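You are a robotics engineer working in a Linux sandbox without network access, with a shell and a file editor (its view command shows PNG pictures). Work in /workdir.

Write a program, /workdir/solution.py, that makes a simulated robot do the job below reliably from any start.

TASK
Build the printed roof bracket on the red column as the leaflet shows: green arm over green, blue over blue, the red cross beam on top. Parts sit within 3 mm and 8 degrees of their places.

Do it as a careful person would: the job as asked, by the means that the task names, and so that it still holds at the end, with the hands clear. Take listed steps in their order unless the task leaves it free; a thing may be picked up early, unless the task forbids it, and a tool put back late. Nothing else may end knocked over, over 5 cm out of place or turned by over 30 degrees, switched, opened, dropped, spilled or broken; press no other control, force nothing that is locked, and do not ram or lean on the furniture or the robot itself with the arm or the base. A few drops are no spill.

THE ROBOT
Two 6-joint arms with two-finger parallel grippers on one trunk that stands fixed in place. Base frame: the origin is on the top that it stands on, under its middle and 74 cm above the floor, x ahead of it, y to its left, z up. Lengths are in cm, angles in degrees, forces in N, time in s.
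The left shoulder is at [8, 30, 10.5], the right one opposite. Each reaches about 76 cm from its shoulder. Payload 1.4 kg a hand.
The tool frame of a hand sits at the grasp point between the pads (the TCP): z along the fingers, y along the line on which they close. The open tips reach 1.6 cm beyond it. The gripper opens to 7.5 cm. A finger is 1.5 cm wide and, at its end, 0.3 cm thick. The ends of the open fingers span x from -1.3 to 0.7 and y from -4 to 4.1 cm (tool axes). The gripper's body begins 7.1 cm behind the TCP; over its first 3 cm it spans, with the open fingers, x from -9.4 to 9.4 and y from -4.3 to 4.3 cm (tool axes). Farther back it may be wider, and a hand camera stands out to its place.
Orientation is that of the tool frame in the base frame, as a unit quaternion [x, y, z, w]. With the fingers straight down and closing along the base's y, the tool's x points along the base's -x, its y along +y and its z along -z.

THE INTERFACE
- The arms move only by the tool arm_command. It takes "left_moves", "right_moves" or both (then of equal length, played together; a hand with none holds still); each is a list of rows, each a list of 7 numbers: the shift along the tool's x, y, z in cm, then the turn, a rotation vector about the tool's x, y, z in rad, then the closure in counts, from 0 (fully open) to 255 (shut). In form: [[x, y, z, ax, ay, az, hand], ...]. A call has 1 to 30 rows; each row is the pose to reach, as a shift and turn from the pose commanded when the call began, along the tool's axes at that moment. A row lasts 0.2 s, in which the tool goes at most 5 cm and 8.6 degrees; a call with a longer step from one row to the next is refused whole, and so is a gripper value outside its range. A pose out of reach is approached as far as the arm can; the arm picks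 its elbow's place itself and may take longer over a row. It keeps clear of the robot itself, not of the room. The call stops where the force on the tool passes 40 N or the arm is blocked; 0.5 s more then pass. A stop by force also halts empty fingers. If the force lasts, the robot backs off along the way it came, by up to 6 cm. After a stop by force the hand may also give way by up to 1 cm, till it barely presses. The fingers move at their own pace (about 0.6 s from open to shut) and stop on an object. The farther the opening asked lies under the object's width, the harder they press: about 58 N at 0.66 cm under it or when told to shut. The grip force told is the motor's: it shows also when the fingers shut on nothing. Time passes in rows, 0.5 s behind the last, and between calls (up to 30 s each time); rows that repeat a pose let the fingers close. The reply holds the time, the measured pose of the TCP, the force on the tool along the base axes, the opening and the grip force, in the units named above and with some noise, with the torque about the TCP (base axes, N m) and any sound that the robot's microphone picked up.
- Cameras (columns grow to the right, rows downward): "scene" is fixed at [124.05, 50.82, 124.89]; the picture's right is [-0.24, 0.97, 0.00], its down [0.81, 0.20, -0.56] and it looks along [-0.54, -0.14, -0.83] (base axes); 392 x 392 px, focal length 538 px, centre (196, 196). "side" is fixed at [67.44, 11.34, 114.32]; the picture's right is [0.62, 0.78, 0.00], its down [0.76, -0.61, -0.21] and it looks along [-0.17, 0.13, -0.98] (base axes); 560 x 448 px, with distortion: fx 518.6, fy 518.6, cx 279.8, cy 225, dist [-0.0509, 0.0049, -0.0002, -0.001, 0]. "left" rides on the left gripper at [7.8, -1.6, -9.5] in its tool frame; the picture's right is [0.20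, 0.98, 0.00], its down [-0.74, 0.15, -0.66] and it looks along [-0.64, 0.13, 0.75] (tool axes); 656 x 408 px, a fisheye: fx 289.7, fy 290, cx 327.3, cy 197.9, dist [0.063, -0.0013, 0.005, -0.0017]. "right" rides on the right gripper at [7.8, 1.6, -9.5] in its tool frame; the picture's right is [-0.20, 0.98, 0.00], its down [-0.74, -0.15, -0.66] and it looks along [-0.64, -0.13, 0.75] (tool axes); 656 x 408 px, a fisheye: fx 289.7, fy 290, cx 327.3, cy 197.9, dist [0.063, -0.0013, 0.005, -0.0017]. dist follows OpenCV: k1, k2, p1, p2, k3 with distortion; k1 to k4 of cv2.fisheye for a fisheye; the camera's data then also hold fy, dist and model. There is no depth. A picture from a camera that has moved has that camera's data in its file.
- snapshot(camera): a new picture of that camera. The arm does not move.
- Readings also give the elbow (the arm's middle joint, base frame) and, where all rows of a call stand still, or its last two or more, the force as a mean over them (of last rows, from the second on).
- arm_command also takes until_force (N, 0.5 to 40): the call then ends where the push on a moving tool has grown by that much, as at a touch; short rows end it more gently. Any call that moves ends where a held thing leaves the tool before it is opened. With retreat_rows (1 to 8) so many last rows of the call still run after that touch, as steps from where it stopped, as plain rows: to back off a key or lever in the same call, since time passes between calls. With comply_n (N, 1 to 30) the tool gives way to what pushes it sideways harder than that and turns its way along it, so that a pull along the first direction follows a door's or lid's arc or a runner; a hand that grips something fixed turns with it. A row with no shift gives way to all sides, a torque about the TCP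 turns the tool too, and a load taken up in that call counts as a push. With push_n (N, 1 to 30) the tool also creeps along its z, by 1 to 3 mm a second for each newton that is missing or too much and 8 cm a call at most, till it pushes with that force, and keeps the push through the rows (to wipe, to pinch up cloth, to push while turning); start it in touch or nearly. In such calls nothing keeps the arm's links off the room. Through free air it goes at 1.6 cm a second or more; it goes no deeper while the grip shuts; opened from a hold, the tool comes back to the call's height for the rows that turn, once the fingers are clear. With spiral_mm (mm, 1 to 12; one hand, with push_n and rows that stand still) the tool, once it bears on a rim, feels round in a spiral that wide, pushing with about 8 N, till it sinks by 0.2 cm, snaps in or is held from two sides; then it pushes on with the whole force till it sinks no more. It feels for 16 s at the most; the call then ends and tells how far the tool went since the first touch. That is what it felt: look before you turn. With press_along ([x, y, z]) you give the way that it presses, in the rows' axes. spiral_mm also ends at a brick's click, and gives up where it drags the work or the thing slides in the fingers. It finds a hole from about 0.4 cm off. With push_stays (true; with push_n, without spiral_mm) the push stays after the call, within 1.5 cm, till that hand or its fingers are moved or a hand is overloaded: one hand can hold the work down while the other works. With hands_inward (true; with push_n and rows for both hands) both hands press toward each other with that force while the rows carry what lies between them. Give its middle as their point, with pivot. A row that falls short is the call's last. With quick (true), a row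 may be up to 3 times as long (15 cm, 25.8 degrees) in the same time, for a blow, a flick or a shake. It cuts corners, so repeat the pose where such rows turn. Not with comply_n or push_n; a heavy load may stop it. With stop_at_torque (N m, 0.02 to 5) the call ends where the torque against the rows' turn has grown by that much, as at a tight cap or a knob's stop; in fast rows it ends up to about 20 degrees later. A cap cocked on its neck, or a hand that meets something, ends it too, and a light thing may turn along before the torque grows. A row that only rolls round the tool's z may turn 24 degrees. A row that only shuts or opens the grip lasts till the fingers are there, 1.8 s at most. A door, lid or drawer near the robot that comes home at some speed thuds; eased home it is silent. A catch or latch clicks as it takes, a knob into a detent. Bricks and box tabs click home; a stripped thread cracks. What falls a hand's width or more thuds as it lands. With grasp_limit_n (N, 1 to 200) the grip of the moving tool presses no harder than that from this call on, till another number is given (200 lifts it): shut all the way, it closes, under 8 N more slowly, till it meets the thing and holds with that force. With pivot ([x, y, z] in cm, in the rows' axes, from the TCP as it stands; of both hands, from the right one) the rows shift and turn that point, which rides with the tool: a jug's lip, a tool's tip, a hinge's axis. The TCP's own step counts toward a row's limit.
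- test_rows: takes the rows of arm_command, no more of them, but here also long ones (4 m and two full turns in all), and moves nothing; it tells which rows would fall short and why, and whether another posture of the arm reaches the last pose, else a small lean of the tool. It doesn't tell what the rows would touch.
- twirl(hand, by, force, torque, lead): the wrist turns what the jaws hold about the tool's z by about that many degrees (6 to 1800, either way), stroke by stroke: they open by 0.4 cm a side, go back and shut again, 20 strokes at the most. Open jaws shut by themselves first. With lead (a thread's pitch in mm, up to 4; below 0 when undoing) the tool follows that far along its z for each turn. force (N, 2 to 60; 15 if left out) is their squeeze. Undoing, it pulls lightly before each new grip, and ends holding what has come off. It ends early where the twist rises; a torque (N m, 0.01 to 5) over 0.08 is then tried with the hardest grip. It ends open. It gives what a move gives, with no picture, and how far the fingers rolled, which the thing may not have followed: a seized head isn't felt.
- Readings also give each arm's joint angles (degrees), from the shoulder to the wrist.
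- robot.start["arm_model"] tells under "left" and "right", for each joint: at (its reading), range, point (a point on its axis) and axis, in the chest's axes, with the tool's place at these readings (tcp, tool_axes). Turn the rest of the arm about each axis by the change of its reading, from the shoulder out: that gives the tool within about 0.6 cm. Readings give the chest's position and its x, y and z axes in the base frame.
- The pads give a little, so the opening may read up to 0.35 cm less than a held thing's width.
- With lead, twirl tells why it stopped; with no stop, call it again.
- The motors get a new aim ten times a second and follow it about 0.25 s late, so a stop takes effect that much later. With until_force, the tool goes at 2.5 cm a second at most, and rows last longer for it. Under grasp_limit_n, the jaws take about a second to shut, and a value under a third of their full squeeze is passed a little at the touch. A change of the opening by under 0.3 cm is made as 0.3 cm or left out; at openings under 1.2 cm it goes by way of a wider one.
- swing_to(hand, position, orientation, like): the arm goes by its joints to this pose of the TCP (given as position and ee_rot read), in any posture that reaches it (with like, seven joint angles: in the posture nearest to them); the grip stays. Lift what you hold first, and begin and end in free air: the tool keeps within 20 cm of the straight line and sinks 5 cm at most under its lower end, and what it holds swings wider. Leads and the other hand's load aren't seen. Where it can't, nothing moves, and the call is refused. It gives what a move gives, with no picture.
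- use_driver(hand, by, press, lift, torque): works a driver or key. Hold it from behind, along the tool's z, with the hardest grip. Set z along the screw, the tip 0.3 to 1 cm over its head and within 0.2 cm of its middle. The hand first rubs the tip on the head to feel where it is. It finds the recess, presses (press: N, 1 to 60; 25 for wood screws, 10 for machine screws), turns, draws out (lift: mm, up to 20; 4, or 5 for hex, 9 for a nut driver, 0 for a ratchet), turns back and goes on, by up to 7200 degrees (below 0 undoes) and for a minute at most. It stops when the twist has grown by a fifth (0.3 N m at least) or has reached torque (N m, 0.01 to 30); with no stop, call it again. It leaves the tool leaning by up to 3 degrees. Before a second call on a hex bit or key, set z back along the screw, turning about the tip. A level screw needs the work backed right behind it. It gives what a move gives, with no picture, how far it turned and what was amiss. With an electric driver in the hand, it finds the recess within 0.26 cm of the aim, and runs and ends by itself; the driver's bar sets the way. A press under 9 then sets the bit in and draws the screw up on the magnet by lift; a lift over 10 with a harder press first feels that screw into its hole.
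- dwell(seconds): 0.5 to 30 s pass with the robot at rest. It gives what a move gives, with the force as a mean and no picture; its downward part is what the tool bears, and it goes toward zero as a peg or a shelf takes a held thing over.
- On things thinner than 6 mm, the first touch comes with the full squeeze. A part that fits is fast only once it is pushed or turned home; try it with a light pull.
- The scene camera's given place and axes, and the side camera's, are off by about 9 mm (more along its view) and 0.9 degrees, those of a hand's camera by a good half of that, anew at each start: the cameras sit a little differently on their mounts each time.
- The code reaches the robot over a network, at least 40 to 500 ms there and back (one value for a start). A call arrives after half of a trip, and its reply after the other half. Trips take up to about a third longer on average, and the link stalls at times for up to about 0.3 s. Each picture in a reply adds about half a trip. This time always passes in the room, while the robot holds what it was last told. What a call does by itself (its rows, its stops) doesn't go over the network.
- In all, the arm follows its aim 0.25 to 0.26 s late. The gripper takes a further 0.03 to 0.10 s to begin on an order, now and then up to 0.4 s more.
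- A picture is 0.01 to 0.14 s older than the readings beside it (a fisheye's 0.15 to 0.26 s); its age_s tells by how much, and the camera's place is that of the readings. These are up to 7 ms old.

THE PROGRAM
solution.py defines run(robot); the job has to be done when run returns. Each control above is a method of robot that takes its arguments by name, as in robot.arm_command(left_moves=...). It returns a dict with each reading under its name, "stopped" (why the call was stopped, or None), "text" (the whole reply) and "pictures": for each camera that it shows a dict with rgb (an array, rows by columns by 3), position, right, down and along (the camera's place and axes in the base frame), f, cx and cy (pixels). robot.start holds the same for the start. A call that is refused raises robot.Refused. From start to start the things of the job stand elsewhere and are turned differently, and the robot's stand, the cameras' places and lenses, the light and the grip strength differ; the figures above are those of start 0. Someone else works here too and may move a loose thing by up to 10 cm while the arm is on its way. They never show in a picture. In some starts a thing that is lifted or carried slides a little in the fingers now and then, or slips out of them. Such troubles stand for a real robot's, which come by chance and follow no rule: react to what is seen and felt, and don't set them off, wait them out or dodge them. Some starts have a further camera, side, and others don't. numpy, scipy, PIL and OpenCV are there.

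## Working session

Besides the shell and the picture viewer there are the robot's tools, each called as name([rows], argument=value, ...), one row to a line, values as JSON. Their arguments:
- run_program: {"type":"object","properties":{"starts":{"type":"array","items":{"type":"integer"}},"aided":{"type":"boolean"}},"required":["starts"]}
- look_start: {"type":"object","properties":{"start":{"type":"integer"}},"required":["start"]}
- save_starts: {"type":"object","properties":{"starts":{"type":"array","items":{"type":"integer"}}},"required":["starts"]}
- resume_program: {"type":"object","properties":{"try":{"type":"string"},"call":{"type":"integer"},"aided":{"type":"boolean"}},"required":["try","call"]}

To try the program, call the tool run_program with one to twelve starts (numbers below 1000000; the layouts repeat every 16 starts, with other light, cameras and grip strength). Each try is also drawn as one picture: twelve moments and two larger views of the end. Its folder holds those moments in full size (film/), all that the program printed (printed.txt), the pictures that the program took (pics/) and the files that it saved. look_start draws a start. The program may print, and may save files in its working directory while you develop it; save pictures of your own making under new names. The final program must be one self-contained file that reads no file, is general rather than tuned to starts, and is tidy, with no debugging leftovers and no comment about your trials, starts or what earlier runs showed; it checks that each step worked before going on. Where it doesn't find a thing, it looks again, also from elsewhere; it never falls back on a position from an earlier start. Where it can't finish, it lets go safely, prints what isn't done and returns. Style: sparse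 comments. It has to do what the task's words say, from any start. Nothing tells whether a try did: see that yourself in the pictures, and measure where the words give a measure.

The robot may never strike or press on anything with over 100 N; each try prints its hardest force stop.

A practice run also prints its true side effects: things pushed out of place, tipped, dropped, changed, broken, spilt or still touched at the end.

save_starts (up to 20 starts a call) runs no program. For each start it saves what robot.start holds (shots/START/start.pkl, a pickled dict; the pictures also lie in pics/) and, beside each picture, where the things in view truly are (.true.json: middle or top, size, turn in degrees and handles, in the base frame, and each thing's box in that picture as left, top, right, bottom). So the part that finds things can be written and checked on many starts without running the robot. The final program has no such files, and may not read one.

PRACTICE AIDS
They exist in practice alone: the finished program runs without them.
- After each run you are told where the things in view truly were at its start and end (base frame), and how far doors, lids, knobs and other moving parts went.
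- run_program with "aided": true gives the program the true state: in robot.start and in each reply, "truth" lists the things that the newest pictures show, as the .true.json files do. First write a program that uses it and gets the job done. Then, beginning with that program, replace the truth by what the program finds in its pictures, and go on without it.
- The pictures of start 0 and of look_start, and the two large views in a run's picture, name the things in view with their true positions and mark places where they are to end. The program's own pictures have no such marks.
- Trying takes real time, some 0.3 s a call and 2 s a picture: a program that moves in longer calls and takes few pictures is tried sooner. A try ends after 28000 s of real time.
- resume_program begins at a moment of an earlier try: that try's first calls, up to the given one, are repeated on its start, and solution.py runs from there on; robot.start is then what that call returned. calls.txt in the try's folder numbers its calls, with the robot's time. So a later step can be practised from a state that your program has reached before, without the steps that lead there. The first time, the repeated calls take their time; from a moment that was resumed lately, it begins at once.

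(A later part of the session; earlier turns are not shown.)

```bash
cd /workdir && cat s/c_scene.py
```

```text
# ---------------------------------------------------------------- what the robot knows

# Errors of the arm and its camera, estimated together with the poses of the parts.
STAND, OFFSETS, SAG, GRIP, DRIFT, MOUNT, BLUR = (slice(*s) for s in
                                                 ((0, 3), (3, 8), (8, 13), (13, 16), (16, 22), (22, 28), (28, 29)))
DOUBT = np.r_[1., np.array([1.5, 1.5, 2, 2, 3, 3, 3, 1, 1, 1, .7, .5]) * DEG, .25, .15, .25,
              [.1] * 3, [.15 * DEG] * 3, .35, .35, .7, [.35 * DEG] * 3, .2]
ERRORS = len(DOUBT)
Fit = namedtuple('Fit', 'errors poses cov expected matched bare')


def spread(T, shifts, turns):
    """The covariance of a pose whose doubts are given along the outer axes."""
    A = np.kron(np.eye(2), T[:3, :3].T)
    return A @ np.diag(np.r_[shifts, np.multiply(turns, DEG)] ** 2) @ A.T


def lying(T):
    return T, spread(T, (1.5, 1.5, .015), (.12, .12, 12))


def anyhow(T):
    return T, spread(T, (.5, .5, .5), (7, 7, 7))


class Part:
    def __init__(self, kind, T):
        self.kind, self.T, self.shapes = kind, T, SHAPES[kind]
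        self.place = None
        self.support = 0
        self.lead = 0
        self.tumbled = False

    def centre(self):
        return apply(self.T, self.shapes[0].centre[None])[0]

    def rivals(self):
        """Other poses in which the part would look much the same from afar."""
        if self.kind == 'block' and not self.tumbled:
            return [self.T @ QUARTER[1]]
        if not self.tumbled or self.kind in ('base', 'cross beam'):
            return []
        axes = self.T[:3, :2] if self.kind in ('block', 'cap') else self.T[:3, :1]
        level = axes[:, np.abs(axes[2]).argmin()]
        floor = apply(self.T, self.shapes[0].corners)[:, 2].min()
        frame = shift(*self.centre()[:2], floor) @ turn(Z, np.arctan2(level[1], level[0]))
        poses = [frame @ QUARTER[k] @ rest for i, rest in enumerate(rests(self.kind))
                 for k in range(0, 4 // FOLDS[self.kind] if i < 2 else 4, 2 if 'arm' in self.kind else 1)]
        return [T for T in poses if misfit(self.kind, T, self.T)[1] > 30 * DEG]


def symmetries(kind):
    turns = QUARTER[::4 // FOLDS[kind]]
    return turns + [S @ shift(z=2) @ DOWN for S in turns] if kind == 'cross beam' else turns


def nearest_twin(kind, T, near):
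    return max((T @ S for S in symmetries(kind)), key=lambda A: (A[:3, :3] * near[:3, :3]).sum())


def misfit(kind, T, goal):
    error = log(inv(goal) @ nearest_twin(kind, T, goal))
    return norm(error[:3]), norm(error[3:])


class Scene:
    """A Kalman filter over the arm's errors and the parts' poses, fed with outlines in the hand's pictures."""

    def __init__(self, hand, mount):
        self.hand, self.mount = hand, mount
        self.errors, self.cov = np.zeros(ERRORS), np.diag(DOUBT ** 2)
        self.parts, self.held = [], None
        self.leaflet, self.table = None, None
        self.dropped, self.last_seen = set(), {}
        self.last_q = None

    def stand(self, errors):
        foot = shift(*FOOT[self.hand][:2])
        return foot @ exp(np.r_[0, 0, errors[STAND], 0]) @ inv(foot)

    def bend(self, q, errors):
        return np.concatenate([0 * q[..., :1], errors[OFFSETS] + errors[SAG] * gravity_load(self.hand, q)], -1)

    def links(self, q, errors=None):
        errors = self.errors if errors is None else errors
        frames = [self.stand(errors) @ T for T in links(self.hand, q + self.bend(q, errors))]
        return frames[:3] + [frames[3] @ shift(*errors[GRIP]) @ exp(errors[DRIFT])]

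    def tool(self, q, errors=None):
        return self.links(q, errors)[3]

    def camera_mount(self, errors=None):
        return self.mount @ exp((self.errors if errors is None else errors)[MOUNT])

    def camera(self, q):
        return self.tool(q) @ self.camera_mount()

    def joints_for(self, T):
        """The readings at which the tool truly is at T, and how far they stay from the arm's limits."""
        errors = self.errors
        bent, excess = joints_for(self.hand, inv(self.stand(errors)) @ T @ inv(shift(*errors[GRIP]) @ exp(errors[DRIFT])))
        q = bent - self.bend(bent - self.bend(bent, errors), errors)
        slack = np.minimum(q - LOWEST, HIGHEST - q).min(-1)
        return q, np.minimum(np.minimum(slack, q[..., 2] - STRAIGHT - 3 * DEG), np.where(excess < 0, np.inf, -1))

    def sensitivity(self, q, errors):
        back = inv(self.tool(q, errors))
        return np.array([log(back @ self.tool(q, errors + 1e-5 * e)) for e in np.eye(ERRORS)]).T / 1e-5

    def uncertainty(self, q):
        J = self.sensitivity(q, self.errors)[:3]
        return np.sqrt(np.trace(J @ self.cov[:ERRORS, :ERRORS] @ J.T))

    def of_kind(self, kind):
        return [p for p in self.parts if p.kind == kind]

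    def loose(self):
        return [p for p in self.parts if p.place is None and p.kind != 'base' and p is not self.held]

    def slot(self, part):
        first = ERRORS + 6 * self.parts.index(part)
        return slice(first, first + 6)

    def reset(self, part, T, cov):
        if part not in self.parts:
            self.parts.append(part)
            self.cov = np.pad(self.cov, (0, 6))
        s = self.slot(part)
        self.cov[s], self.cov[:, s] = 0, 0
        part.T, self.cov[s, s] = T, cov

    def loosen(self, part, shifts, turns):
        s = self.slot(part)
        self.cov[s, s] += spread(part.T, shifts, turns)

    def tie(self, part, anchor, relative, shifts, turns):
        """Takes in that the part sits on the anchor as it should, within the given play."""
        H = np.zeros((6, len(self.cov)))
        H[:, self.slot(part)], H[:, self.slot(anchor)] = np.eye(6), -adjoint(inv(relative))
        gain = self.cov @ H.T @ inv(H @ self.cov @ H.T + spread(np.eye(4), shifts, turns))
        x = -gain @ log(inv(anchor.T @ relative) @ part.T)
        self.errors, self.cov = self.errors + x[:ERRORS], self.cov - gain @ H @ self.cov
        self.cov = (self.cov + self.cov.T) / 2
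        for p in self.parts:
            p.T = p.T @ exp(x[self.slot(p)])

    def fixed(self, part):
        """Whether the part is in the hand or in the bracket, and so can't just have been moved away."""
        return part is self.held or part.place is not None or (
            part.kind == 'base' and any(p.place is not None for p in self.parts))

    def missing(self):
        return [kind for kind in SHAPES if len(self.of_kind(kind)) < COUNT[kind]]

    def forget(self, part):
        self.last_seen[part.kind] = part.T[:3, 3]
        self.cov = np.delete(np.delete(self.cov, self.slot(part), 0), self.slot(part), 1)
        self.parts.remove(part)
        if part is self.held:
            self.held = None

    def take(self, part, q):
        """The fingers centre the part and square it up."""
        T = inv(self.tool(q)) @ part.T
        axis = T[:3, np.abs(T[1, :3]).argmax()]
        skew = np.cross(axis * np.sign(axis[1]), (0, 1, 0))
        T = exp(np.r_[0, 0, 0, skew]) @ T
        T[1, 3], more = 0, 1 + 10 * norm(skew)
        self.reset(part, T, spread(T, (.1 * more, .03 * more, .1 * more), (.6 + 40 * abs(skew[0]), 1.5 * more, .6)))
        self.held, part.place = part, None

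    def wander(self, q):
        """The arm's remaining error is much the same in like postures, and new in others."""
        keep = 0. if self.last_q is None else np.exp(-norm(q - self.last_q) / (40 * DEG))
        self.errors[DRIFT] *= keep
        self.cov[DRIFT] *= keep
        self.cov[:, DRIFT] *= keep
        self.cov[DRIFT, DRIFT] += np.diag((1.03 - keep ** 2) * DOUBT[DRIFT] ** 2)
        self.last_q = q

    def bodies(self, q, gap, errors=None, poses=None):
        """All that the camera may see, in its frame."""
        from_tool = inv(self.camera_mount(errors))
        from_table = from_tool @ inv(self.tool(q, errors))
        bodies = [Body(shape, (from_tool if p is self.held else from_table) @ (poses[p] if poses else p.T), p)
                  for p in self.parts for shape in p.shapes]
        bodies += [Body(shape, from_tool @ shift(y=side * gap / 2), 'finger') for side, shape in FINGERS.items()]
        bodies.append(Body(PALM, from_tool, None))
        return bodies if self.leaflet is None else bodies + [Body(LEAFLET, from_table @ self.leaflet, None)]

    def fit(self, view, q, gap, fresh, skip, earlier=None):
        """Fits the picture. Parts in `fresh` start from a pose and covariance of their own."""
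        cov, means = self.cov.copy(), {p: p.T for p in self.parts}
        for part, (T, own) in fresh.items():
            s = self.slot(part)
            cov[s], cov[:, s] = 0, 0
            means[part], cov[s, s] = T, own
        prior, x, doubt = inv(cov), np.zeros(len(cov)), cov
        if earlier:
            x[:ERRORS] = earlier.errors - self.errors
            doubt = cov.copy()
            doubt[:ERRORS], doubt[:, :ERRORS] = 0, 0
            doubt[:ERRORS, :ERRORS] = earlier.cov[:ERRORS, :ERRORS] + cov[:ERRORS, :ERRORS] / 25
            for part in set(earlier.poses).intersection(self.parts).difference(fresh):
                x[self.slot(part)] = log(inv(means[part]) @ earlier.poses[part])
        arm = np.zeros((6, len(x)))
        arm[:, :ERRORS] = adjoint(inv(self.camera_mount())) @ self.sensitivity(q, self.errors + x[:ERRORS])
        needed, widest = {}, np.inf
        for limit in (40, 20, 10, 5, 2.5, 2, 1.5):
            if limit > 2 * widest:
                continue
            errors = self.errors + x[:ERRORS]
            poses = {p: means[p] @ exp(x[self.slot(p)]) for p in self.parts}
            bodies = self.bodies(q, gap, errors, poses)
            which = [i for i, b in enumerate(bodies) if b.part is not None and b.part not in skip]
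            edges, colours = view.outline(bodies, which) if which else (None, [])
            if not len(colours):
                return Fit(errors, poses, cov, {}, {}, {})
            P = edges.rays * edges.depths[:, None]
            pull = edges.normals * (view.f / edges.depths)[:, None]
            J, reach, weight = np.zeros((len(P), len(x))), np.zeros(len(P)), np.zeros(len(P))
            for i in np.unique(edges.body):
                part, mine = bodies[i].part, edges.body == i
                moves = np.zeros_like(arm) if part == 'finger' or part is self.held else -arm
                moves[:, MOUNT] -= np.eye(6)
                if part != 'finger':
                    moves[:, self.slot(part)] = adjoint(bodies[i].T)
                rows = np.c_[pull[mine], np.cross(P[mine], pull[mine])]
                J[mine] = rows @ moves
                if i not in needed:
                    variance = ((rows @ (moves @ doubt @ moves.T)) * rows).sum(1).max()
                    needed[i] = np.clip(3 * np.sqrt(variance), 2.5, 14 if part in fresh and part is not self.held else 40)
                reach[mine] = min(limit, needed[i])
                weight[mine] = min(1, 40 / mine.sum())
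            widest = max(needed.values())
            J[:, BLUR] = 1
            if reach.max() > 4:
                offset, found = view.rough_border(edges, colours, reach)
            else:
                offset, found = view.fine_border(edges, colours, reach.max())
            miss = errors[BLUR] - offset - J @ x
            for _ in range(5):
                trust = found * weight / (1 + ((miss + J @ x) / np.maximum(.5, .3 * reach)) ** 2) / (reach / 3) ** 2
                trust[1:] *= .4 * ~found[0]
                information = prior + J.T @ (J * trust.sum(0)[:, None])
                x = -np.linalg.solve(information, J.T @ (trust * miss).sum(0))
        good = (found & (np.abs(miss + J @ x) < 1)).any(0)
        wood = view.across(view.labels, edges, [-3.])[:, 0] == WOOD
        owners = [bodies[i].part for i in edges.body]
        counts = [{p: int(sum(f for o, f in zip(owners, flags) if o is p)) for p in set(owners)}
                  for flags in (np.ones(len(P)), good, wood)]
        return Fit(self.errors + x[:ERRORS], {p: means[p] @ exp(x[self.slot(p)]) for p in self.parts},
                   inv(information), *counts)

    def observe(self, view, q, gap, fresh=None, fingers=False, search=True):
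        """Takes in a picture; returns for each part the share and number of its edge samples that fit."""
        self.wander(q)
        fresh, skip = dict(fresh or {}), set() if fingers else {'finger'}
        fit = self.fit(view, q, gap, fresh, skip)
        fit = self.follow_strays(view, q, gap, fit, fresh, skip)
        for _ in range(2 if search else 0):
            new = self.find_new(view, q, gap, fit, skip)
            if not new:
                break
            fresh.update({p: lying(p.T) for p in new})
            fit = self.fit(view, q, gap, fresh, skip, fit)
            fit = self.weigh_rivals(view, q, gap, fit, fresh, skip)
            wrong = [p for p in new if share(fit, p) < .55 or fit.expected.get(p, 0) < 15]
            fresh.update({p: lying(fit.poses[p]) for p in new})
            outdated = [p for p in self.parts if p not in new and not self.fixed(p) and any(
                n.kind == p.kind and (distance(fit.poses[n], fit.poses[p]) < 2 or (COUNT[p.kind] == 1 and p in skip))
                for n in new if n not in wrong)]
            hints = dict(self.last_seen)
            for part in wrong + outdated:
                self.forget(part)
                fresh.pop(part, None)
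            self.last_seen = hints
            fit = self.fit(view, q, gap, fresh, skip, fit)
            if len(wrong) == len(new):
                break
        fit = self.weigh_rivals(view, q, gap, fit, fresh, skip)
        self.errors, self.cov = fit.errors, fit.cov
        for part in self.parts:
            part.T = fit.poses[part]
            part.support += fit.matched.get(part, 0)
        return {p: (0. if p in skip else share(fit, p), fit.expected.get(p, 99 * (p in skip))) for p in self.parts}

    def follow_strays(self, view, q, gap, fit, fresh, skip):
        """Parts that don't fit may have shifted a little; else they are left out, or are gone."""
        strays = [p for p in self.parts if fit.expected.get(p, 0) >= 15 and share(fit, p) < .45]
        if not strays:
            return fit
        trial = {p: self.slid(p.T) if p is self.held else anyhow(p.T) if p.T[2, 3] > 3.5 else lying(p.T) for p in strays}
        other = self.fit(view, q, gap, {**fresh, **trial}, skip, fit)
        for part in strays:
            if share(other, part) > max(.6, share(fit, part) + .25) and other.expected[part] >= 25:
                fresh[part] = other.poses[part], trial[part][1]
            elif fit.bare[part] > .65 * fit.expected[part] and not self.fixed(part):
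                self.forget(part)
                fresh.pop(part, None)
            elif share(fit, part) < .33:
                skip.add(part)
        return self.fit(view, q, gap, fresh, skip, fit)

    @staticmethod
    def slid(T):
        return T, spread(T, (.6, .06, .6), (2, 10, 2))

    def find_new(self, view, q, gap, fit, skip):
        camera = self.tool(q, fit.errors) @ self.camera_mount(fit.errors)
        foot = FOOT[self.hand][:2]
        bodies = [b for b in self.bodies(q, gap, fit.errors, fit.poses)
                  if b.part not in skip or b.part == 'finger' or self.fixed(b.part)]

        def in_reach(p):
            return norm(p[:2] - foot) < 86 and p[0] > -12

        top = TopView(view, camera, bodies, camera[:2, 3], min(70, 3 * camera[2, 3] + 10))
        new = [Part(kind, T) for kind, T in top.find(in_reach, self.dropped)
               if sum(map(self.fixed, self.of_kind(kind))) < COUNT[kind]]
        for part in new:
            part.tumbled = part.kind in self.dropped
            self.reset(part, *lying(part.T))
        return new

    def weigh_rivals(self, view, q, gap, fit, fresh, skip):
        """Keeps, of poses that look alike, the one that the most telling picture so far speaks for."""
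        rivals = {p: [fit.poses[p] @ inv(p.T) @ T for T in p.rivals()] for p in self.loose()
                  if p.lead < 25 and fit.expected.get(p, 0) >= 15}
        results = {p: [(merit(fit, p), None)] for p in rivals if rivals[p]}
        for k in range(max(map(len, rivals.values()), default=0)):
            trial = {p: lying(poses[k]) for p, poses in rivals.items() if k < len(poses)}
            other = self.fit(view, q, gap, {**fresh, **trial}, skip, fit)
            for part in trial:
                results[part].append((merit(other, part), other.poses[part]))
        changed = False
        for part, ranked in results.items():
            (best, T), (second, _) = sorted(ranked, key=lambda r: -r[0])[:2]
            if best - second > part.lead and best > 0:
                part.lead = best - second
                if T is not None:
                    fresh[part], changed = lying(T), True
        return self.fit(view, q, gap, fresh, skip, fit) if changed else fit


class Map:
    """The table top and the leaflet, from pictures taken all round."""
    CELL, HALF = .5, 170

    def __init__(self, scene, views):
        self.centre = FOOT[scene.hand][:2] + (15, 0)
        self.views = [(view, inv(scene.camera(q))) for view, q in views]
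        wood = self.votes(0, lambda v: np.where(v.labels == WOOD, 1., -.6 * np.isin(v.labels, (GREY, OTHER))))
        top = wood > .1
        for part in scene.parts:
            corners = self.cells(apply(part.T, part.shapes[0].corners))
            top |= grow(cv2.fillConvexPoly(np.zeros(top.shape, np.uint8), cv2.convexHull(corners), 1), 6)
        inner = ~grow(grow(~grow(top, 2), 2), 4)
        _, index, stats, _ = cv2.connectedComponentsWithStats(inner.astype(np.uint8))
        homes = [index[y, x] for p in scene.parts for x, y in self.cells(p.T[None, :3, 3]) if index[y, x]]
        self.room = cv2.distanceTransform(np.isin(index, homes).astype(np.uint8), cv2.DIST_L2, 5) * self.CELL

    def cells(self, points):
        return np.clip(np.round((points[..., :2] - self.centre) / self.CELL) + self.HALF, 0, 2 * self.HALF).astype(np.int32)

    def lookup(self, layer, points):
        cells = self.cells(points)
        return layer[cells[..., 1], cells[..., 0]]

    def votes(self, z, opinion):
        points, total, count = grid(self.centre, self.HALF, z, self.CELL), 0, 1
        for view, to_camera in self.views:
            P = apply(to_camera, points)
            seen = (view.sample(view.valid, P) > 0) & (view.sample(view.labels, P) != DARK)
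            total, count = total + seen * view.sample(opinion(view).astype(np.float32), P), count + seen
        return total / count

    def find_leaflet(self):
        def paper(view):
            return np.where(view.white, 1., -1.5 * (view.labels == WOOD))

        along = np.r_[-20.5, np.arange(-18, 19, 4), 20.5, -21.5, 21.5, -24, 24]
        weights = np.r_[2, np.ones(10), 2, -2, -2, -1, -1]
        rows = [(apply(LEAFLET_LEAN, box(along, [0], [s])), weights) for s in (.8, 7, 14, 21, 28)]
        rows += [(box(along[:12], [y], [0]), -np.ones(12)) for y in (-.6, -2)]
        layers = [self.votes(points[0, 2], paper) for points, _ in rows]
        best, score = shift(*self.centre), 0
        for span, step, sweep, angle in ((66, 2, 180, 6), (2.5, .5, 6, 1.5), (.6, .2, 1.5, .5)):
            moves, score = np.arange(-span, span + .01, step), -np.inf
            offsets = box(moves, moves, [0])[:, None]
            for T in best @ turn(Z, np.arange(-sweep, sweep + .01, angle) * DEG):
                total = sum(self.lookup(layer, apply(T, points) + offsets) @ w for layer, (points, w) in zip(layers, rows))
                if total.max() > score:
                    score, best = total.max(), shift(*offsets[total.argmax(), 0]) @ T
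        return best, score


def share(fit, part):
    return fit.matched.get(part, 0) / max(1, fit.expected.get(part, 0))


def merit(fit, part):
    return 2 * fit.matched.get(part, 0) - fit.expected.get(part, 0)
```

```bash
cd /workdir && cat s/d_room.py s/e_arm.py
```

```text
# ---------------------------------------------------------------- keeping clear

def balls(radius, xs, ys, zs):
    return np.pad(box(xs, ys, zs), ((0, 0), (0, 1)), constant_values=radius)


def finger_balls():
    rows = [balls(1.5, np.linspace(-8.2, -.3, 7), [1.3], [-5.6])]
    for z in (1.45, 1.1, .7, .25, -.3, -1, -1.8, -2.7, -3.6):
        front, back, inner, outer = (np.interp(-z, -FINGER_SECTIONS[:, 0], FINGER_SECTIONS[:, k]) for k in (1, 2, 3, 4))
        r = (outer - inner) / 2
        rows.append(balls(r, np.linspace(front - r, back + r, 4 if z > .5 else 6), [inner + r], [z]))
    return np.vstack(rows)


# The arm as balls (x, y, z, radius) in the frames of its links, and one finger.
LINK_BALLS = [np.vstack([balls(3.3, [0], [0], np.arange(8, 24, 1.5)), balls(4, [0], [0], [UPPER])]),
              balls(3.5, np.linspace(5, FORE, 10), [0], [FORE_RISE]),
              balls(3.6, [0, 3, 6], [0], [-WRIST, -3.5]),
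              np.vstack([balls(1.8, np.linspace(-8, -.5, 5), np.linspace(-2.9, 2.9, 4), [-8.6]),
                         balls(3.3, [-4.4], [0], [-11.5, -14, -16.6]), balls(1.5, [1.5, 3.5], [0], [-10.3])])]
CAMERA_BALLS = np.array([[8.4, 1.7, -10.3, 1.9], [5.8, 1.2, -10.3, 1.5]])
FINGER_BALLS = finger_balls()
FAR = 3.
TOWER = np.array([0, -5, 68, 86, 0, 0]) * DEG
Solid = namedtuple('Solid', 'shape T padding', defaults=[0.])
Load = namedtuple('Load', 'kind T')


def solids_of(kind, T, padding=0.):
    return [Solid(shape, T, padding) for shape in SHAPES[kind]]


class Room:
    """Tells how far the arm and its load stay from everything else, and finds ways through."""

    def __init__(self, scene, idle_hand, idle_q):
        self.scene, self.random = scene, np.random.default_rng(0)
        self.hand_balls = np.vstack([LINK_BALLS[3], CAMERA_BALLS * (1, np.sign(scene.mount[1, 3]), 1, 1)])
        idle = np.vstack([apply(T, b[:, :3]) for T, b in zip(links(idle_hand, idle_q), LINK_BALLS)]
                         + [FOOT[idle_hand], links(idle_hand, idle_q)[3][:3, 3]])
        foot = shift(*FOOT[scene.hand][:2])
        pieces = [(idle[:, None] + box((-6, 6), (-5, 5), (-4, 4))).reshape(-1, 3),
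                  discs((4.6, 0), (4.6, 9), sides=8), discs((2.5, 9), (2.5, 90), sides=8),
                  apply(foot, box((-4.5, 4.5), (-10.5, 10.5), (0, 1.5))), apply(foot, discs((4.5, 0), (4.5, 7), sides=8))]
        self.robot = [Solid(Shape(OTHER, [piece], step=9), np.eye(4)) for piece in pieces]
        self.wandering_base = Shape(OTHER, [discs((19, 0), (19, 2.2), (12, 8.3), sides=12)], step=9)

    def solids(self, without=()):
        scene = self.scene
        solids = self.robot + [s for p in scene.parts if p is not scene.held and p not in without
                               for s in solids_of(p.kind, p.T)]
        if scene.leaflet is not None:
            solids.append(Solid(LEAFLET, scene.leaflet))
        if 'base' in scene.missing() and 'base' in scene.last_seen:
            solids.append(Solid(self.wandering_base, shift(*scene.last_seen['base'])))
        return solids

    def gaps(self, q, opening, solids, load=None):
        """For each posture the free distance, up to FAR, to each solid, to the arm itself and to the table."""
        frames = self.scene.links(q)
        half = np.broadcast_to(opening, len(q)) / 2
        groups = list(zip(frames, LINK_BALLS[:3] + [self.hand_balls]))
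        groups += [(frames[3] @ shift(y=side * half), FINGER_BALLS * (1, side, 1, 1)) for side in (-1, 1)]
        if load:
            shape = SHAPES[load.kind][0]
            groups.append((frames[3] @ load.T, np.pad(shape.points[::8], ((0, 0), (0, 1)), constant_values=.1)))
        free = np.full((len(q), len(solids) + 2), FAR)
        limits = np.array([(c.min(0), c.max(0)) for s in solids for c in [apply(s.T, s.shape.corners)]]).reshape(-1, 2, 3)
        for k, (frame, spheres) in enumerate(groups):
            P, r = apply(frame, spheres[:, :3]), spheres[:, 3]
            reach = r.max() + FAR
            near = ((P.min(1)[:, None] - reach < limits[:, 1]) & (P.max(1)[:, None] + reach > limits[:, 0])).all(2)
            for i in np.flatnonzero(near.any(0)):
                rows = np.flatnonzero(near[:, i])
                n, m = np.nonzero(norm(P[rows] - np.clip(P[rows], *limits[i]), axis=2) < r + FAR)
                shape, T, padding = solids[i]
                np.minimum.at(free[:, i], rows[n], shape.distance(apply(inv(T), P[rows[n], m])) - r[m] - padding)
            if k > 1:
                local = apply(inv(frames[0]), P)
                beside = norm(local - np.clip(local, 0, (0, 0, UPPER)), axis=2) - r - 4.5
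                free[:, -2] = np.minimum(free[:, -2], beside.min(1))
            free[:, -1] = np.minimum(free[:, -1], (P[..., 2] - r).min(1))
        return free

    def apart(self, a, b):
        """A rough measure of how far the hand travels between postures."""
        weights = np.array([25, 20, 15, 12, 12, 9])
        return distance(links(self.scene.hand, a)[3], links(self.scene.hand, b)[3]) + .5 * norm((a - b) * weights, axis=-1)

    def stations(self, start, goal, count):
        random, ends = self.random, self.scene.tool(np.array([start, goal]))
        above = shift(z=np.array([1.5, 3, 5, 8, 12]))[:, None] @ ends
        moves = random.normal(size=(count, 6)) * random.uniform(.2, 1, (count, 1)) * (6, 6, 6, .3, .3, .3)
        around_ends = [shift(*m[:2], abs(m[2])) @ ends[i % 2] @ exp(m * (0, 0, 0, 1, 1, 1)) for i, m in enumerate(moves)]
        q, slack = self.scene.joints_for(np.concatenate([above.reshape(-1, 4, 4), around_ends]))
        between = start + (goal - start) * np.clip(random.uniform(-.15, 1.15, (count, 1)), 0, 1)
        between += (TOWER - between) * (0, 1, 1, 1, 1, 0) * random.uniform(0, 1, (count, 1)) ** 1.5
        between += random.normal(size=(count, 6)) * random.uniform(0, 1, (count, 1)) * np.array([8, 8, 10, 14, 12, 12]) * DEG
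        between[:, 2] = np.maximum(between[:, 2], STRAIGHT + 10 * DEG)
        return np.vstack([q[slack > DEG], np.clip(between, LOWEST + DEG, HIGHEST - DEG)])

    def route(self, start, goal, opening, load=None):
        """Straight legs in joint space, each as postures with their free distances."""
        solids, ends, table = self.solids(), np.array([start, goal]), self.scene.table
        tight = self.gaps(ends, opening, solids, load)

        def inland(q):
            return table.lookup(table.room, (self.scene.tool(q) @ load.T)[:, :3, 3]) if load else np.full(len(q), 9.)

        def check(q):
            free = self.gaps(q, opening, solids, load)
            away = self.apart(q[:, None], ends)[..., None]
            needed = np.minimum(margin, (tight - .15 + margin / 15 * away).min(1))
            over_table = inland(q) >= np.minimum(5 * (margin - 1), (inland(ends) - 1 + away[..., 0] / 10).min(1))
            return (free >= needed).all(1) & over_table, free.min(1)

        for count, margin in ((30, 1.8), (70, 1.8), (100, 1.2), (150, .8)):
            nodes = self.stations(start, goal, count)
            nodes = np.vstack([ends, nodes[check(nodes)[0]]])
            cost, legs = self.apart(nodes[:, None], nodes) + 2, {}
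            for _ in range(4 * count):
                before = dijkstra(cost, indices=0, return_predecessors=True)[1]
                if before[1] < 0:
                    break
                way = [1]
                while way[0]:
                    way.insert(0, before[way[0]])
                for i, j in zip(way, way[1:]):
                    if (i, j) not in legs:
                        q = np.linspace(nodes[i], nodes[j], 3 + int(cost[i, j] / 1.5))
                        clear, free = check(q)
                        if not clear.all():
                            cost[i, j] = cost[j, i] = np.inf
                            break
                        legs[i, j] = q, free
                else:
                    return [legs[leg] for leg in zip(way, way[1:])]
        raise Setback('no free way')


# ---------------------------------------------------------------- grasps

PAD_MIDDLE = np.array([-.4, 0, .7])
PAD = np.array([[x, 0, z] for z in np.arange(1.5, -1, -.2) for x in np.arange(.4, max(-1.9, z - 2.2), -.2)])
WIDTH = {kind: 1.74 if kind == 'cross beam' else 2 * shapes[0].high[1] for kind, shapes in SHAPES.items()}
SPARE, LIFT = .8, 3.5


def grasp_table(kind):
    """Tool poses in the part's frame, and how well each holds it."""
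    shape = SHAPES[kind][0]
    half = int(shape.high[0])
    along = {'block': [0], 'cap': [-1.6, 0, 1.6]}.get(kind, np.arange(1 - half, half, 1 if half < 7 else 1.5))
    heights = {'block': (1.15, 1.4, 1.65), 'cap': (1.7, 2.1)}.get(kind, (1.25, 1.55, 1.85))
    pitches = turn(Y, np.arange(0, 360, 7.5) * DEG) @ DOWN @ shift(*-PAD_MIDDLE)
    poses = np.concatenate([side @ shift(x, 0, z) @ pitches for side in QUARTER[:2 if kind == 'block' else 1]
                            for x in along for z in heights])
    pads = apply(poses, PAD + (0, WIDTH[kind] / 2 - .05, 0))
    touch = shape.distance(pads.reshape(-1, 3)).reshape(len(poses), -1) < 0
    area = touch.sum(1) * .04
    middle = (apply(poses, PAD) * touch[..., None]).sum(1) / touch.sum(1, keepdims=True).clip(1)
    merits = np.minimum(area, 2.6) / 1.3 - .15 * norm(middle[:, :2], axis=1)
    return poses[area > .6], merits[area > .6]


GRASPS = {kind: grasp_table(kind) for kind in SHAPES if kind != 'base'}


def twins(kind):
    return np.array(QUARTER[::4 // FOLDS[kind]])


def spare_for(skew):
    return SPARE + 1.8 * abs(skew)


def skewed(kind, grasps, angle):
    """Grasps of an upright part with one finger higher than the other. The closing fingers tip the part to suit."""
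    frames = shift(z=1.5) @ turn(Z, np.arctan2(-grasps[:, 0, 1], grasps[:, 1, 1]))
    rise = (WIDTH[kind] + spare_for(angle)) / 2 * abs(np.sin(angle))
    return shift(z=rise) @ frames @ turn(X, angle) @ inv(frames) @ grasps


def rate(room, kind, T, grasps, solids, ease=0., spare=SPARE):
    """How well each grasp suits the part at this pose (-inf: not at all), and the turn of the part that suits best."""
    tools = T @ twins(kind)[:, None] @ grasps
    score = np.full(tools.shape[:2], -np.inf)
    index = np.argwhere(tools[..., 2, 2] < -.4)
    lifted = shift(z=np.linspace(0, LIFT, 4))[:, None] @ tools[tuple(index.T)]
    q, slack = room.scene.joints_for(lifted)
    slack = slack.min(0) / DEG
    alive, free = np.flatnonzero(slack > 2 - 10 * ease), np.full(len(index), FAR)
    for postures in q:
        if len(alive):
            gaps = room.gaps(postures[alive], WIDTH[kind] + spare, solids + solids_of(kind, T)) + ease
            free[alive] = np.minimum(free[alive], np.delete(gaps, (-3, -1), 1).min(1))
            alive = alive[(gaps.min(1) > .2) & (gaps[:, -3] > .3) & (gaps[:, -1] > .28)]
    lean = np.arcsin(-lifted[0, alive, 2, 0]) / (45 * DEG)
    score[tuple(index[alive].T)] = (np.minimum(free[alive], 1.2) + np.minimum(slack[alive] / 8, 1)
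                                    - .6 * (lean - .1) ** 2 - 2.2)
    return score.max(0), twins(kind)[score.argmax(0)]


SHUT_TIPS = np.array([[x, side * np.interp(z, (-2, 0, 1.6), (1., .53, .2)), z] for side in (-1, 1)
                      for z in np.arange(1.6, -1.5, -.25) for x in np.linspace(.5, max(-3.5, z - 2.1), 5)])
PRESS = 1.4


def drags(room, part):
    """Tool poses in which the flat of the shut fingers bears on the part's top, where it does, and their merits."""
    scene, centre, shape = room.scene, part.centre(), part.shapes[0]
    out = centre - FOOT[scene.hand]
    frame = shift(*centre[:2], apply(part.T, shape.corners)[:, 2].max()) @ turn(Z, np.arctan2(out[1], out[0]))
    ahead, aside, swing, pitch, roll = np.array(list(itertools.product(
        np.arange(.8, 3.9, .5), np.arange(-1.2, 1.3, .6), (-24, -12, 0, 12, 24), range(38, 75, 4),
        (-110, -100, -90, -80, -70, 70, 80, 90, 100, 110)))).T
    tools = (frame @ shift(ahead, aside) @ turn(Z, swing * DEG) @ turn(Y, -pitch * DEG) @ DOWN @ turn(Z, roll * DEG)
             @ shift(z=-1.6))
    slack = scene.joints_for(tools)[1]
    keep = room.random.permutation(np.flatnonzero(slack > 0))[:4000]
    tools, sky = tools[keep], apply(inv(part.T), centre[None] + (0, 0, 1000))[0]
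    sight = apply(inv(part.T) @ tools, SHUT_TIPS) - sky
    drops = shape.cast(sky, unit(sight).reshape(-1, 3)).reshape(sight.shape[:2]) - norm(sight, axis=2)
    first, drop = drops.argmin(1), np.minimum(drops.min(1), 9)
    tools = shift(z=-drop) @ tools
    touch = (apply(tools, SHUT_TIPS[first, None])[:, 0] - centre) * (1, 1, 0)
    slack = scene.joints_for(shift(z=np.array([[-PRESS], [0], [2.5]])) @ tools)[1].min(0) / DEG
    on_flat = 1.6 - SHUT_TIPS[first, 2]
    merits = (1.2 * np.minimum(on_flat, .8) - .01 * np.abs(np.abs(roll[keep]) - 90) - .02 * pitch[keep]
              + .05 * np.minimum(slack, 10))
    usable = (drop < 9) & (norm(touch, axis=1) > .7) & (slack > 0)
    return tools[usable], touch[usable], merits[usable]
# ---------------------------------------------------------------- moving

class Arm:
    """Moves one arm so that its readings follow given postures."""

    def __init__(self, robot, hand):
        self.robot, self.hand, self.closure = robot, hand, 0
        self.read(robot.start)
        self.lose_track()

    def read(self, reply):
        self.reply, self.q, self.gap = reply, read_joints(reply, self.hand), reply[self.hand + '_finger_gap']

    def lose_track(self):
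        self.aim, self.wanted, self.in_step = self.q, self.q, False

    def get_in_step(self):
        """Rows count from the commanded pose, which only an absolute move makes known again."""
        T = links(self.hand, self.aim)[3]
        try:
            self.read(self.robot.swing_to(hand=self.hand, position=T[:3, 3].tolist(),
                                          orientation=Rotation.from_matrix(T[:3, :3]).as_quat().tolist(),
                                          like=list(self.reply[self.hand + '_joint angles'])))
            self.in_step = True
        except self.robot.Refused:
            pass

    def play(self, aims, **options):
        for first in range(0, len(aims), 30):
            chunk = np.array(aims[first:first + 30])
            rows = log(inv(links(self.hand, self.aim)[3]) @ links(self.hand, chunk)[3]).tolist()
            self.read(self.robot.arm_command(**{self.hand + '_moves': [row + [self.closure] for row in rows]}, **options))
            self.aim = chunk[-1]
            short = [key for key in self.reply if 'out of reach' in key]
            if self.reply['stopped'] or short:
                self.lose_track()
                raise Setback(self.reply['stopped'] or short[0])

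    def paced(self, postures, pace):
        """The path in rows of `pace` cm, shorter ones near its ends."""
        tools = links(self.hand, postures)[3]
        steps = log(inv(tools[:-1]) @ tools[1:])
        lengths = np.maximum(norm(steps[:, :3], axis=1), 27 * norm(steps[:, 3:], axis=1))
        rows = np.r_[0, np.cumsum(lengths / pace + 1e-9)]
        count = int(np.ceil(rows[-1])) + 2
        speed = np.minimum(np.minimum(np.arange(count) + 1, count - np.arange(count)), 2.5)
        at = np.cumsum(speed) / speed.sum() * rows[-1]
        return np.stack([np.interp(at, rows, joint) for joint in postures.T], 1)

    def travel(self, legs):
        aims = np.vstack([self.paced(q, np.clip(1.1 * np.minimum(free[1:], free[:-1]), .7, 3.2)) for q, free in legs])
        aims += np.linspace(1, 0, len(aims))[:, None] * (self.aim - legs[0][0][0])
        self.wanted = legs[-1][0][-1]
        self.play(list(aims) + [aims[-1]])

    def glide(self, postures, pace, gain=0.):
        """Goes along, making up for `gain` times the error that the last move left."""
        offset = self.aim - self.wanted + gain * (self.wanted - self.q)
        aims = self.paced(postures, pace) + offset
        self.wanted = postures[-1]
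        self.play(aims)

    def nudge(self, goal):
        self.wanted = goal
        self.play([self.aim + np.clip(.8 * (goal - self.q), -3 * DEG, 3 * DEG)] * 2)

    def shake(self, postures):
        self.play(postures + self.aim - self.wanted)

    def open(self, gap):
        self.closure = int(np.clip(255 * (1 - gap / 7.5), 0, 255))
        self.play([self.aim])

    def shut(self):
        self.closure = 255
        self.play([self.aim], grasp_limit_n=40)

    def snapshot(self):
        return self.robot.snapshot(camera=self.hand)['pictures'][self.hand]
```

```bash
cd /workdir && cat s/f_hand.py
```

```text
# ---------------------------------------------------------------- looking, picking and putting

NEVER = -np.inf
SURVEY = [(0, 0), (-30, 0), (-55, -90), (-20, -90), (20, -90), (55, -90), (30, 0), (55, 90), (20, 90), (-20, 90), (-55, 90)]


def working_hand(robot):
    picture = robot.start['pictures']['scene']
    top = TopView(View(picture, white_balance(picture)), camera_pose(picture), [], (35, 0), 80)
    found = top.find(lambda p: min(norm(p[:2] - foot[:2]) for foot in FOOT.values()) < 82 and p[0] > -8)
    if not found:
        raise Stuck('no parts are to be seen')
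    return 'left' if np.median([T[1, 3] for _, T in found]) > 0 else 'right'


def tower(swivel, roll):
    return TOWER + np.array([swivel, 0, 0, 0, 0, roll]) * DEG


class Handler:
    def __init__(self, robot):
        hand, start = working_hand(robot), robot.start
        idle = 'right' if hand == 'left' else 'left'
        self.arm = Arm(robot, hand)
        self.scene = Scene(hand, inv(read_pose(start, hand)) @ camera_pose(start['pictures'][hand]))
        self.room = Room(self.scene, idle, read_joints(start, idle))
        self.gain, self.view, self.seen = None, None, {}

    def look(self, **options):
        picture = self.arm.snapshot()
        if self.gain is None:
            self.gain = white_balance(picture)
        self.view = View(picture, self.gain)
        self.seen = self.scene.observe(self.view, self.arm.q, self.arm.gap, **options)

    def shows(self, part, least=.45):
        fitting, count = self.seen.get(part, (0, 0))
        return fitting > least and count >= 15

    def tool(self):
        return self.scene.tool(self.arm.q)

    def go(self, q):
        arm, held = self.arm, self.scene.held
        if not arm.in_step:
            arm.get_in_step()
        arm.travel(self.room.route(arm.q, q, arm.gap, held and Load(held.kind, held.T)))

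    def glide(self, T, pace=.8, gain=0.):
        """Takes the tool straight to the pose."""
        start = self.scene.tool(self.arm.wanted)
        twist = log(inv(start) @ T)
        q, slack = self.scene.joints_for(np.array([start @ exp(twist * s) for s in np.linspace(0, 1, 9)]))
        if slack[1:].min() < -1.5 * DEG:
            raise Setback('out of reach')
        self.arm.glide(q, pace, gain)

    def rise(self, height):
        """Goes straight up, as far as the arm reaches."""
        arm = self.arm
        q, slack = self.scene.joints_for(shift(z=np.linspace(0, height, 13)[1:]) @ self.scene.tool(arm.wanted))
        count = np.cumprod(slack > -2 * DEG).sum()
        if count:
            arm.glide(np.vstack([arm.wanted, q[:count]]), .8)

    def home_in(self, T, frame, span, tolerance, tries=6):
        """Corrects the tool until what lies within `span` of the frame is where it should be."""
        for attempt in range(tries + 1):
            error = log(self.tool() @ inv(T))[3:], (self.tool() @ inv(T) @ frame - frame)[:3, 3]
            aside = norm(error[1][:2]) + span * abs(error[0][2])
            if attempt == tries or (aside < tolerance and abs(error[1][2]) + span * norm(error[0][:2]) < 4 * tolerance):
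                return aside
            self.arm.nudge(self.scene.joints_for(T)[0])

    def headroom(self, T, opening, part, load=None):
        """How high the tool can rise straight from this pose."""
        lifts = np.arange(LIFT, 6.6, .5)
        q, slack = self.scene.joints_for(shift(z=lifts) @ T)
        free = self.room.gaps(q, opening, self.room.solids([part]), load).min(1)
        clear = np.cumprod((slack > 1.5 * DEG) & (free > min(free[0], 1.5) - .05))
        return lifts[max(0, clear.sum() - 1)]

    def sights(self, kind, tools, grasps, points):
        """The share of the points that the camera sees past the fingers and the part, in each grasp."""
        mount = self.scene.mount
        P = apply(inv(tools @ mount), points)
        hand = [Body(shape, inv(mount) @ shift(y=side * WIDTH[kind] / 2), None) for side, shape in FINGERS.items()]
        free = [trace(hand + [Body(PALM, inv(mount), None), Body(SHAPES[kind][0], inv(grasp @ mount), None)], rays)[1] < 0
                for grasp, rays in zip(grasps, unit(P))]
        return (free & (self.view.sample(self.view.valid, P) > 0)).mean(1)

    def survey(self):
        arm, scene, views = self.arm, self.scene, []
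        first = arm.q, arm.gap

        def swing(q):
            arm.travel([(np.linspace(arm.q, q, 40), np.full(40, FAR))])

        swing(tower(arm.q[0] / DEG, 0))
        arm.get_in_step()
        for i, posture in enumerate(SURVEY):
            arm.closure = 190 if i == 1 else 0
            swing(tower(*posture))
            self.look(fingers=i < 3)
            views.append((self.view, arm.q))
        scene.observe(View(arm.robot.start['pictures'][arm.hand], self.gain), *first)
        scene.table = Map(scene, views)
        leaflet, score = scene.table.find_leaflet()
        if score > 35:
            scene.leaflet = leaflet @ shift(y=-.4)

    def viewpoints(self, target, distances):
        """Postures, well clear of everything, from which the hand's camera looks at the target."""
        random, scene = self.room.random, self.scene
        angles = random.uniform((-180, -10, -15), (180, 50, 15), (400, 3)) * DEG
        tools = turn(Z, angles[:, 0]) @ turn(Y, -angles[:, 1]) @ turn(X, angles[:, 2]) @ DOWN
        cameras = tools @ scene.mount
        eyes = target - cameras[:, :3, 2] * random.uniform(*distances, (400, 1))
        q, slack = scene.joints_for(shift(*(eyes - cameras[:, :3, 3]).T) @ tools)
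        q = q[(slack > 3 * DEG) & (cameras[:, 2, 2] < -.35)]
        held = scene.held
        return q[self.room.gaps(q, 7.5, self.room.solids(), held and Load(held.kind, held.T)).min(1) > FAR - .3]

    def inspect(self, target, count, distances=(22, 30), done=lambda: False):
        """Looks at a point from sides that differ as much as they can."""
        postures, used = self.viewpoints(target, distances), [self.arm.q]
        for _ in range(count if len(postures) else 0):
            eyes = self.scene.camera(postures)
            novelty = distance(eyes[:, None], self.scene.camera(np.array(used))).min(1)
            used.append(postures[(np.minimum(novelty, 22) - .08 * self.room.apart(postures, self.arm.q)).argmax()])
            self.go(used[-1])
            if self.arm.gap < 5 and not self.scene.held:
                self.arm.open(7.5)
            self.look()
            if done():
                return

    def hover_over(self, part, T, opening):
        """Goes to above the tool pose and makes sure that the part still lies there."""
        planned, lift = part.T, self.headroom(T, opening, part)
        if self.arm.gap > opening + .5:
            self.arm.open(opening)
        self.go(self.scene.joints_for(shift(z=lift) @ T)[0])
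        self.arm.open(opening)
        self.look(fingers=True)
        self.confirm(part, planned)
        return lift

    def confirm(self, part, planned):
        if not self.shows(part, .35):
            raise Lost(part)
        moved = log(inv(planned) @ part.T)
        if norm(moved[:3]) > 1.5 or norm(moved[3:]) > 12 * DEG:
            raise Setback(f'the {part.kind} lies otherwise than thought')

    def pick(self, part, grasp, least=SPARE):
        arm, scene, room, kind = self.arm, self.scene, self.room, part.kind

        def tool(lift):
            return shift(z=lift) @ part.T @ grasp

        q = scene.joints_for(tool(np.array([0, 1.2, 2.4])))[0]
        spare = next((s for s in (1.8, 1.5, 1.2) if s > least and WIDTH[kind] + s <= 7.5
                      and room.gaps(q, WIDTH[kind] + s, room.solids([part]))[:, :-1].min() > s / 2.5), least)
        lift = self.hover_over(part, tool(0), WIDTH[kind] + spare)
        if rate(room, kind, part.T, grasp[None], room.solids([part]), .12, least)[0][0] == NEVER:
            raise Setback(f'no room for the fingers at the {kind}')
        self.glide(tool(3))
        self.home_in(tool(3), tool(3), 2, .1, 3)
        self.glide(tool(1.5), .5)
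        self.glide(tool(.4), .5, gain=1)
        planned = part.T
        self.look(search=False)
        self.confirm(part, planned)
        self.glide(tool(0), .5, gain=1)
        self.home_in(tool(0), tool(0), 2, .06, 3)
        if distance(self.tool(), tool(0)) > .45:
            raise Setback(f'the fingers did not get round the {kind}')
        q = arm.q
        arm.shut()
        if abs(arm.gap - WIDTH[kind] + .1) > .35:
            arm.open(WIDTH[kind] + spare)
            raise Lost(part)
        scene.take(part, q)
        self.rise(lift)

    def drag(self, part, contact, pull):
        """Draws the part nearer under the shut fingers."""
        grasp = inv(part.T) @ contact
        self.hover_over(part, contact, 0.3)
        self.arm.shut()
        contact = part.T @ grasp
        self.glide(shift(z=1.6) @ contact)
        self.glide(shift(z=.8) @ contact, .4, gain=1)
        planned = part.T
        self.look(search=False)
        self.confirm(part, planned)
        contact = part.T @ grasp
        self.home_in(shift(z=.6) @ contact, contact, 0, .1, 5)
        self.glide(shift(z=-PRESS) @ contact, .4)
        self.glide(shift(*pull[:2], -PRESS) @ contact, .5)
        self.rise(PRESS + 5)
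        part.tumbled, part.lead = True, 0
        self.scene.dropped.add(part.kind)
        self.scene.reset(part, *lying(shift(*pull) @ part.T))
        self.look()
        if part in self.scene.parts and not self.shows(part):
            raise Lost(part)

    def watch_load(self):
        """Looks, and takes note if the part has slid in the fingers."""
        part = self.scene.held
        if self.arm.gap < WIDTH[part.kind] - .6:
            raise Setback('the fingers are empty')
        self.scene.loosen(part, (.04, .01, .04), (.2, .5, .2))
        self.look(search=False)
        return self.shows(part)

    def tipped(self):
        """How far the end of any built arm has risen, as it does when something bears on its other end."""
        scene = self.scene
        arms = [p for p in scene.parts if p.place is not None and 'arm' in p.kind]
        if not arms:
            return 0.
        free = {p: (p.T, spread(p.T, (.15, .15, .3), (4, 4, 1))) for p in scene.parts if p.place}
        fit = scene.fit(View(self.arm.snapshot(), self.gain), self.arm.q, self.arm.gap, free, {'finger'})
        rises = [1. if share(fit, p) < .35 else (apply(fit.poses[p], ends) - apply(p.T, ends))[:, 2].max()
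                 for p in arms for ends in [box(np.array([-1, 1]) * p.shapes[0].high[0], [0], [1.2])]
                 if fit.expected.get(p, 0) >= 30 and self.seen[p][0] > .7]
        return max(rises, default=0.)

    def wiggle(self, frame):
        """Eases off, and comes down again in small circles."""
        wanted, angles = self.scene.tool(self.arm.wanted), np.arange(1, 31) * np.pi / 4
        size = np.interp(angles, (0, 6, 16, angles[-1]), (.1, .22, .2, 0))
        eased = (self.tool() - wanted)[2, 3] * np.interp(angles, (0, 5, 17), (1, .8, 0))
        moves = (shift(z=eased) @ frame @ shift(size * np.cos(angles), size * np.sin(angles))
                 @ turn(Z, 5 * DEG * size * np.sin(angles / 1.5)))
        self.arm.shake(self.scene.joints_for(moves @ inv(frame) @ wanted)[0])

    def lower(self, T, watch):
        """Lowers the held part to the tool pose, wiggling it in where it catches."""
        def caught():
            return self.tool()[2, 3] - T[2, 3] > .25 or (watch and self.tipped() > .45)

        self.glide(T, .3)
        if .1 < self.tool()[2, 3] - T[2, 3] < .4:
            self.glide(shift(z=T[2, 3] - self.tool()[2, 3]) @ T, .3)
        if caught():
            self.wiggle(T @ self.scene.held.T)
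            if caught():
                raise Jammed(f'the {self.scene.held.kind} does not go in')

    def put(self, goal, depth=0.):
        """Sets the held part down at goal(), into which it sinks by `depth`."""
        arm, scene, part = self.arm, self.scene, self.scene.held
        kind, planned = part.kind, goal()

        def tool(lift):
            return shift(z=lift) @ goal() @ twin @ inv(part.T)

        def check():
            if not self.watch_load() and depth:
                raise Awkward(part)
            if distance(goal(), planned) > 1.2:
                raise Setback('the base stands otherwise than thought')
            bracket = [p for p in scene.parts if p.kind == 'base' or p.place is not None]
            if depth and not any(map(self.shows, bracket)):
                raise Lost(bracket[0]) if len(bracket) == 1 and self.seen[bracket[0]][1] > 30 else Awkward(part)
            q, slack = scene.joints_for(tool(np.array([0, depth + .4])))
            if slack.min() < 0 or self.room.gaps(q, WIDTH[kind] + SPARE, self.room.solids()).min() < 0:
                raise Awkward(part)

        score, (twin,) = rate(self.room, kind, planned, inv(part.T)[None], self.room.solids(), ease=.15)
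        if score[0] == NEVER:
            raise Awkward(part)
        lift = self.headroom(tool(0), WIDTH[kind] + SPARE, part, Load(kind, part.T))
        self.go(scene.joints_for(tool(lift))[0])
        check()
        self.glide(tool(min(lift, depth + 1.3)))
        self.glide(tool(depth + .8), .4, gain=1)
        self.glide(tool(depth + .4), .4, gain=1)
        if depth:
            check()
            self.home_in(tool(depth + .3), shift(z=depth + .3) @ goal(), max(4, .7 * part.shapes[0].high[0]), .04, 8)
            if depth > 2:
                self.lower(tool(depth - .7), False)
            self.lower(tool(min(depth, .9) - .38), True)
            self.lower(tool(.08), False)
        else:
            self.glide(tool(0), .4, gain=1)
        arm.open(WIDTH[kind] + 1.2)
        T, scene.held = self.tool() @ part.T, None
        scene.reset(part, shift(z=goal()[2, 3] - T[2, 3]) @ T, spread(T, (.2, .2, .2), (2, 2, 2)))
        return lift

    def back_off(self):
        """Rises straight out of any narrow place."""
        arm, held = self.arm, self.scene.held
        if self.room.gaps(arm.q[None], arm.gap, self.room.solids(), held and Load(held.kind, held.T)).min() < 1:
            arm.wanted = arm.aim
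            self.rise(4)
```

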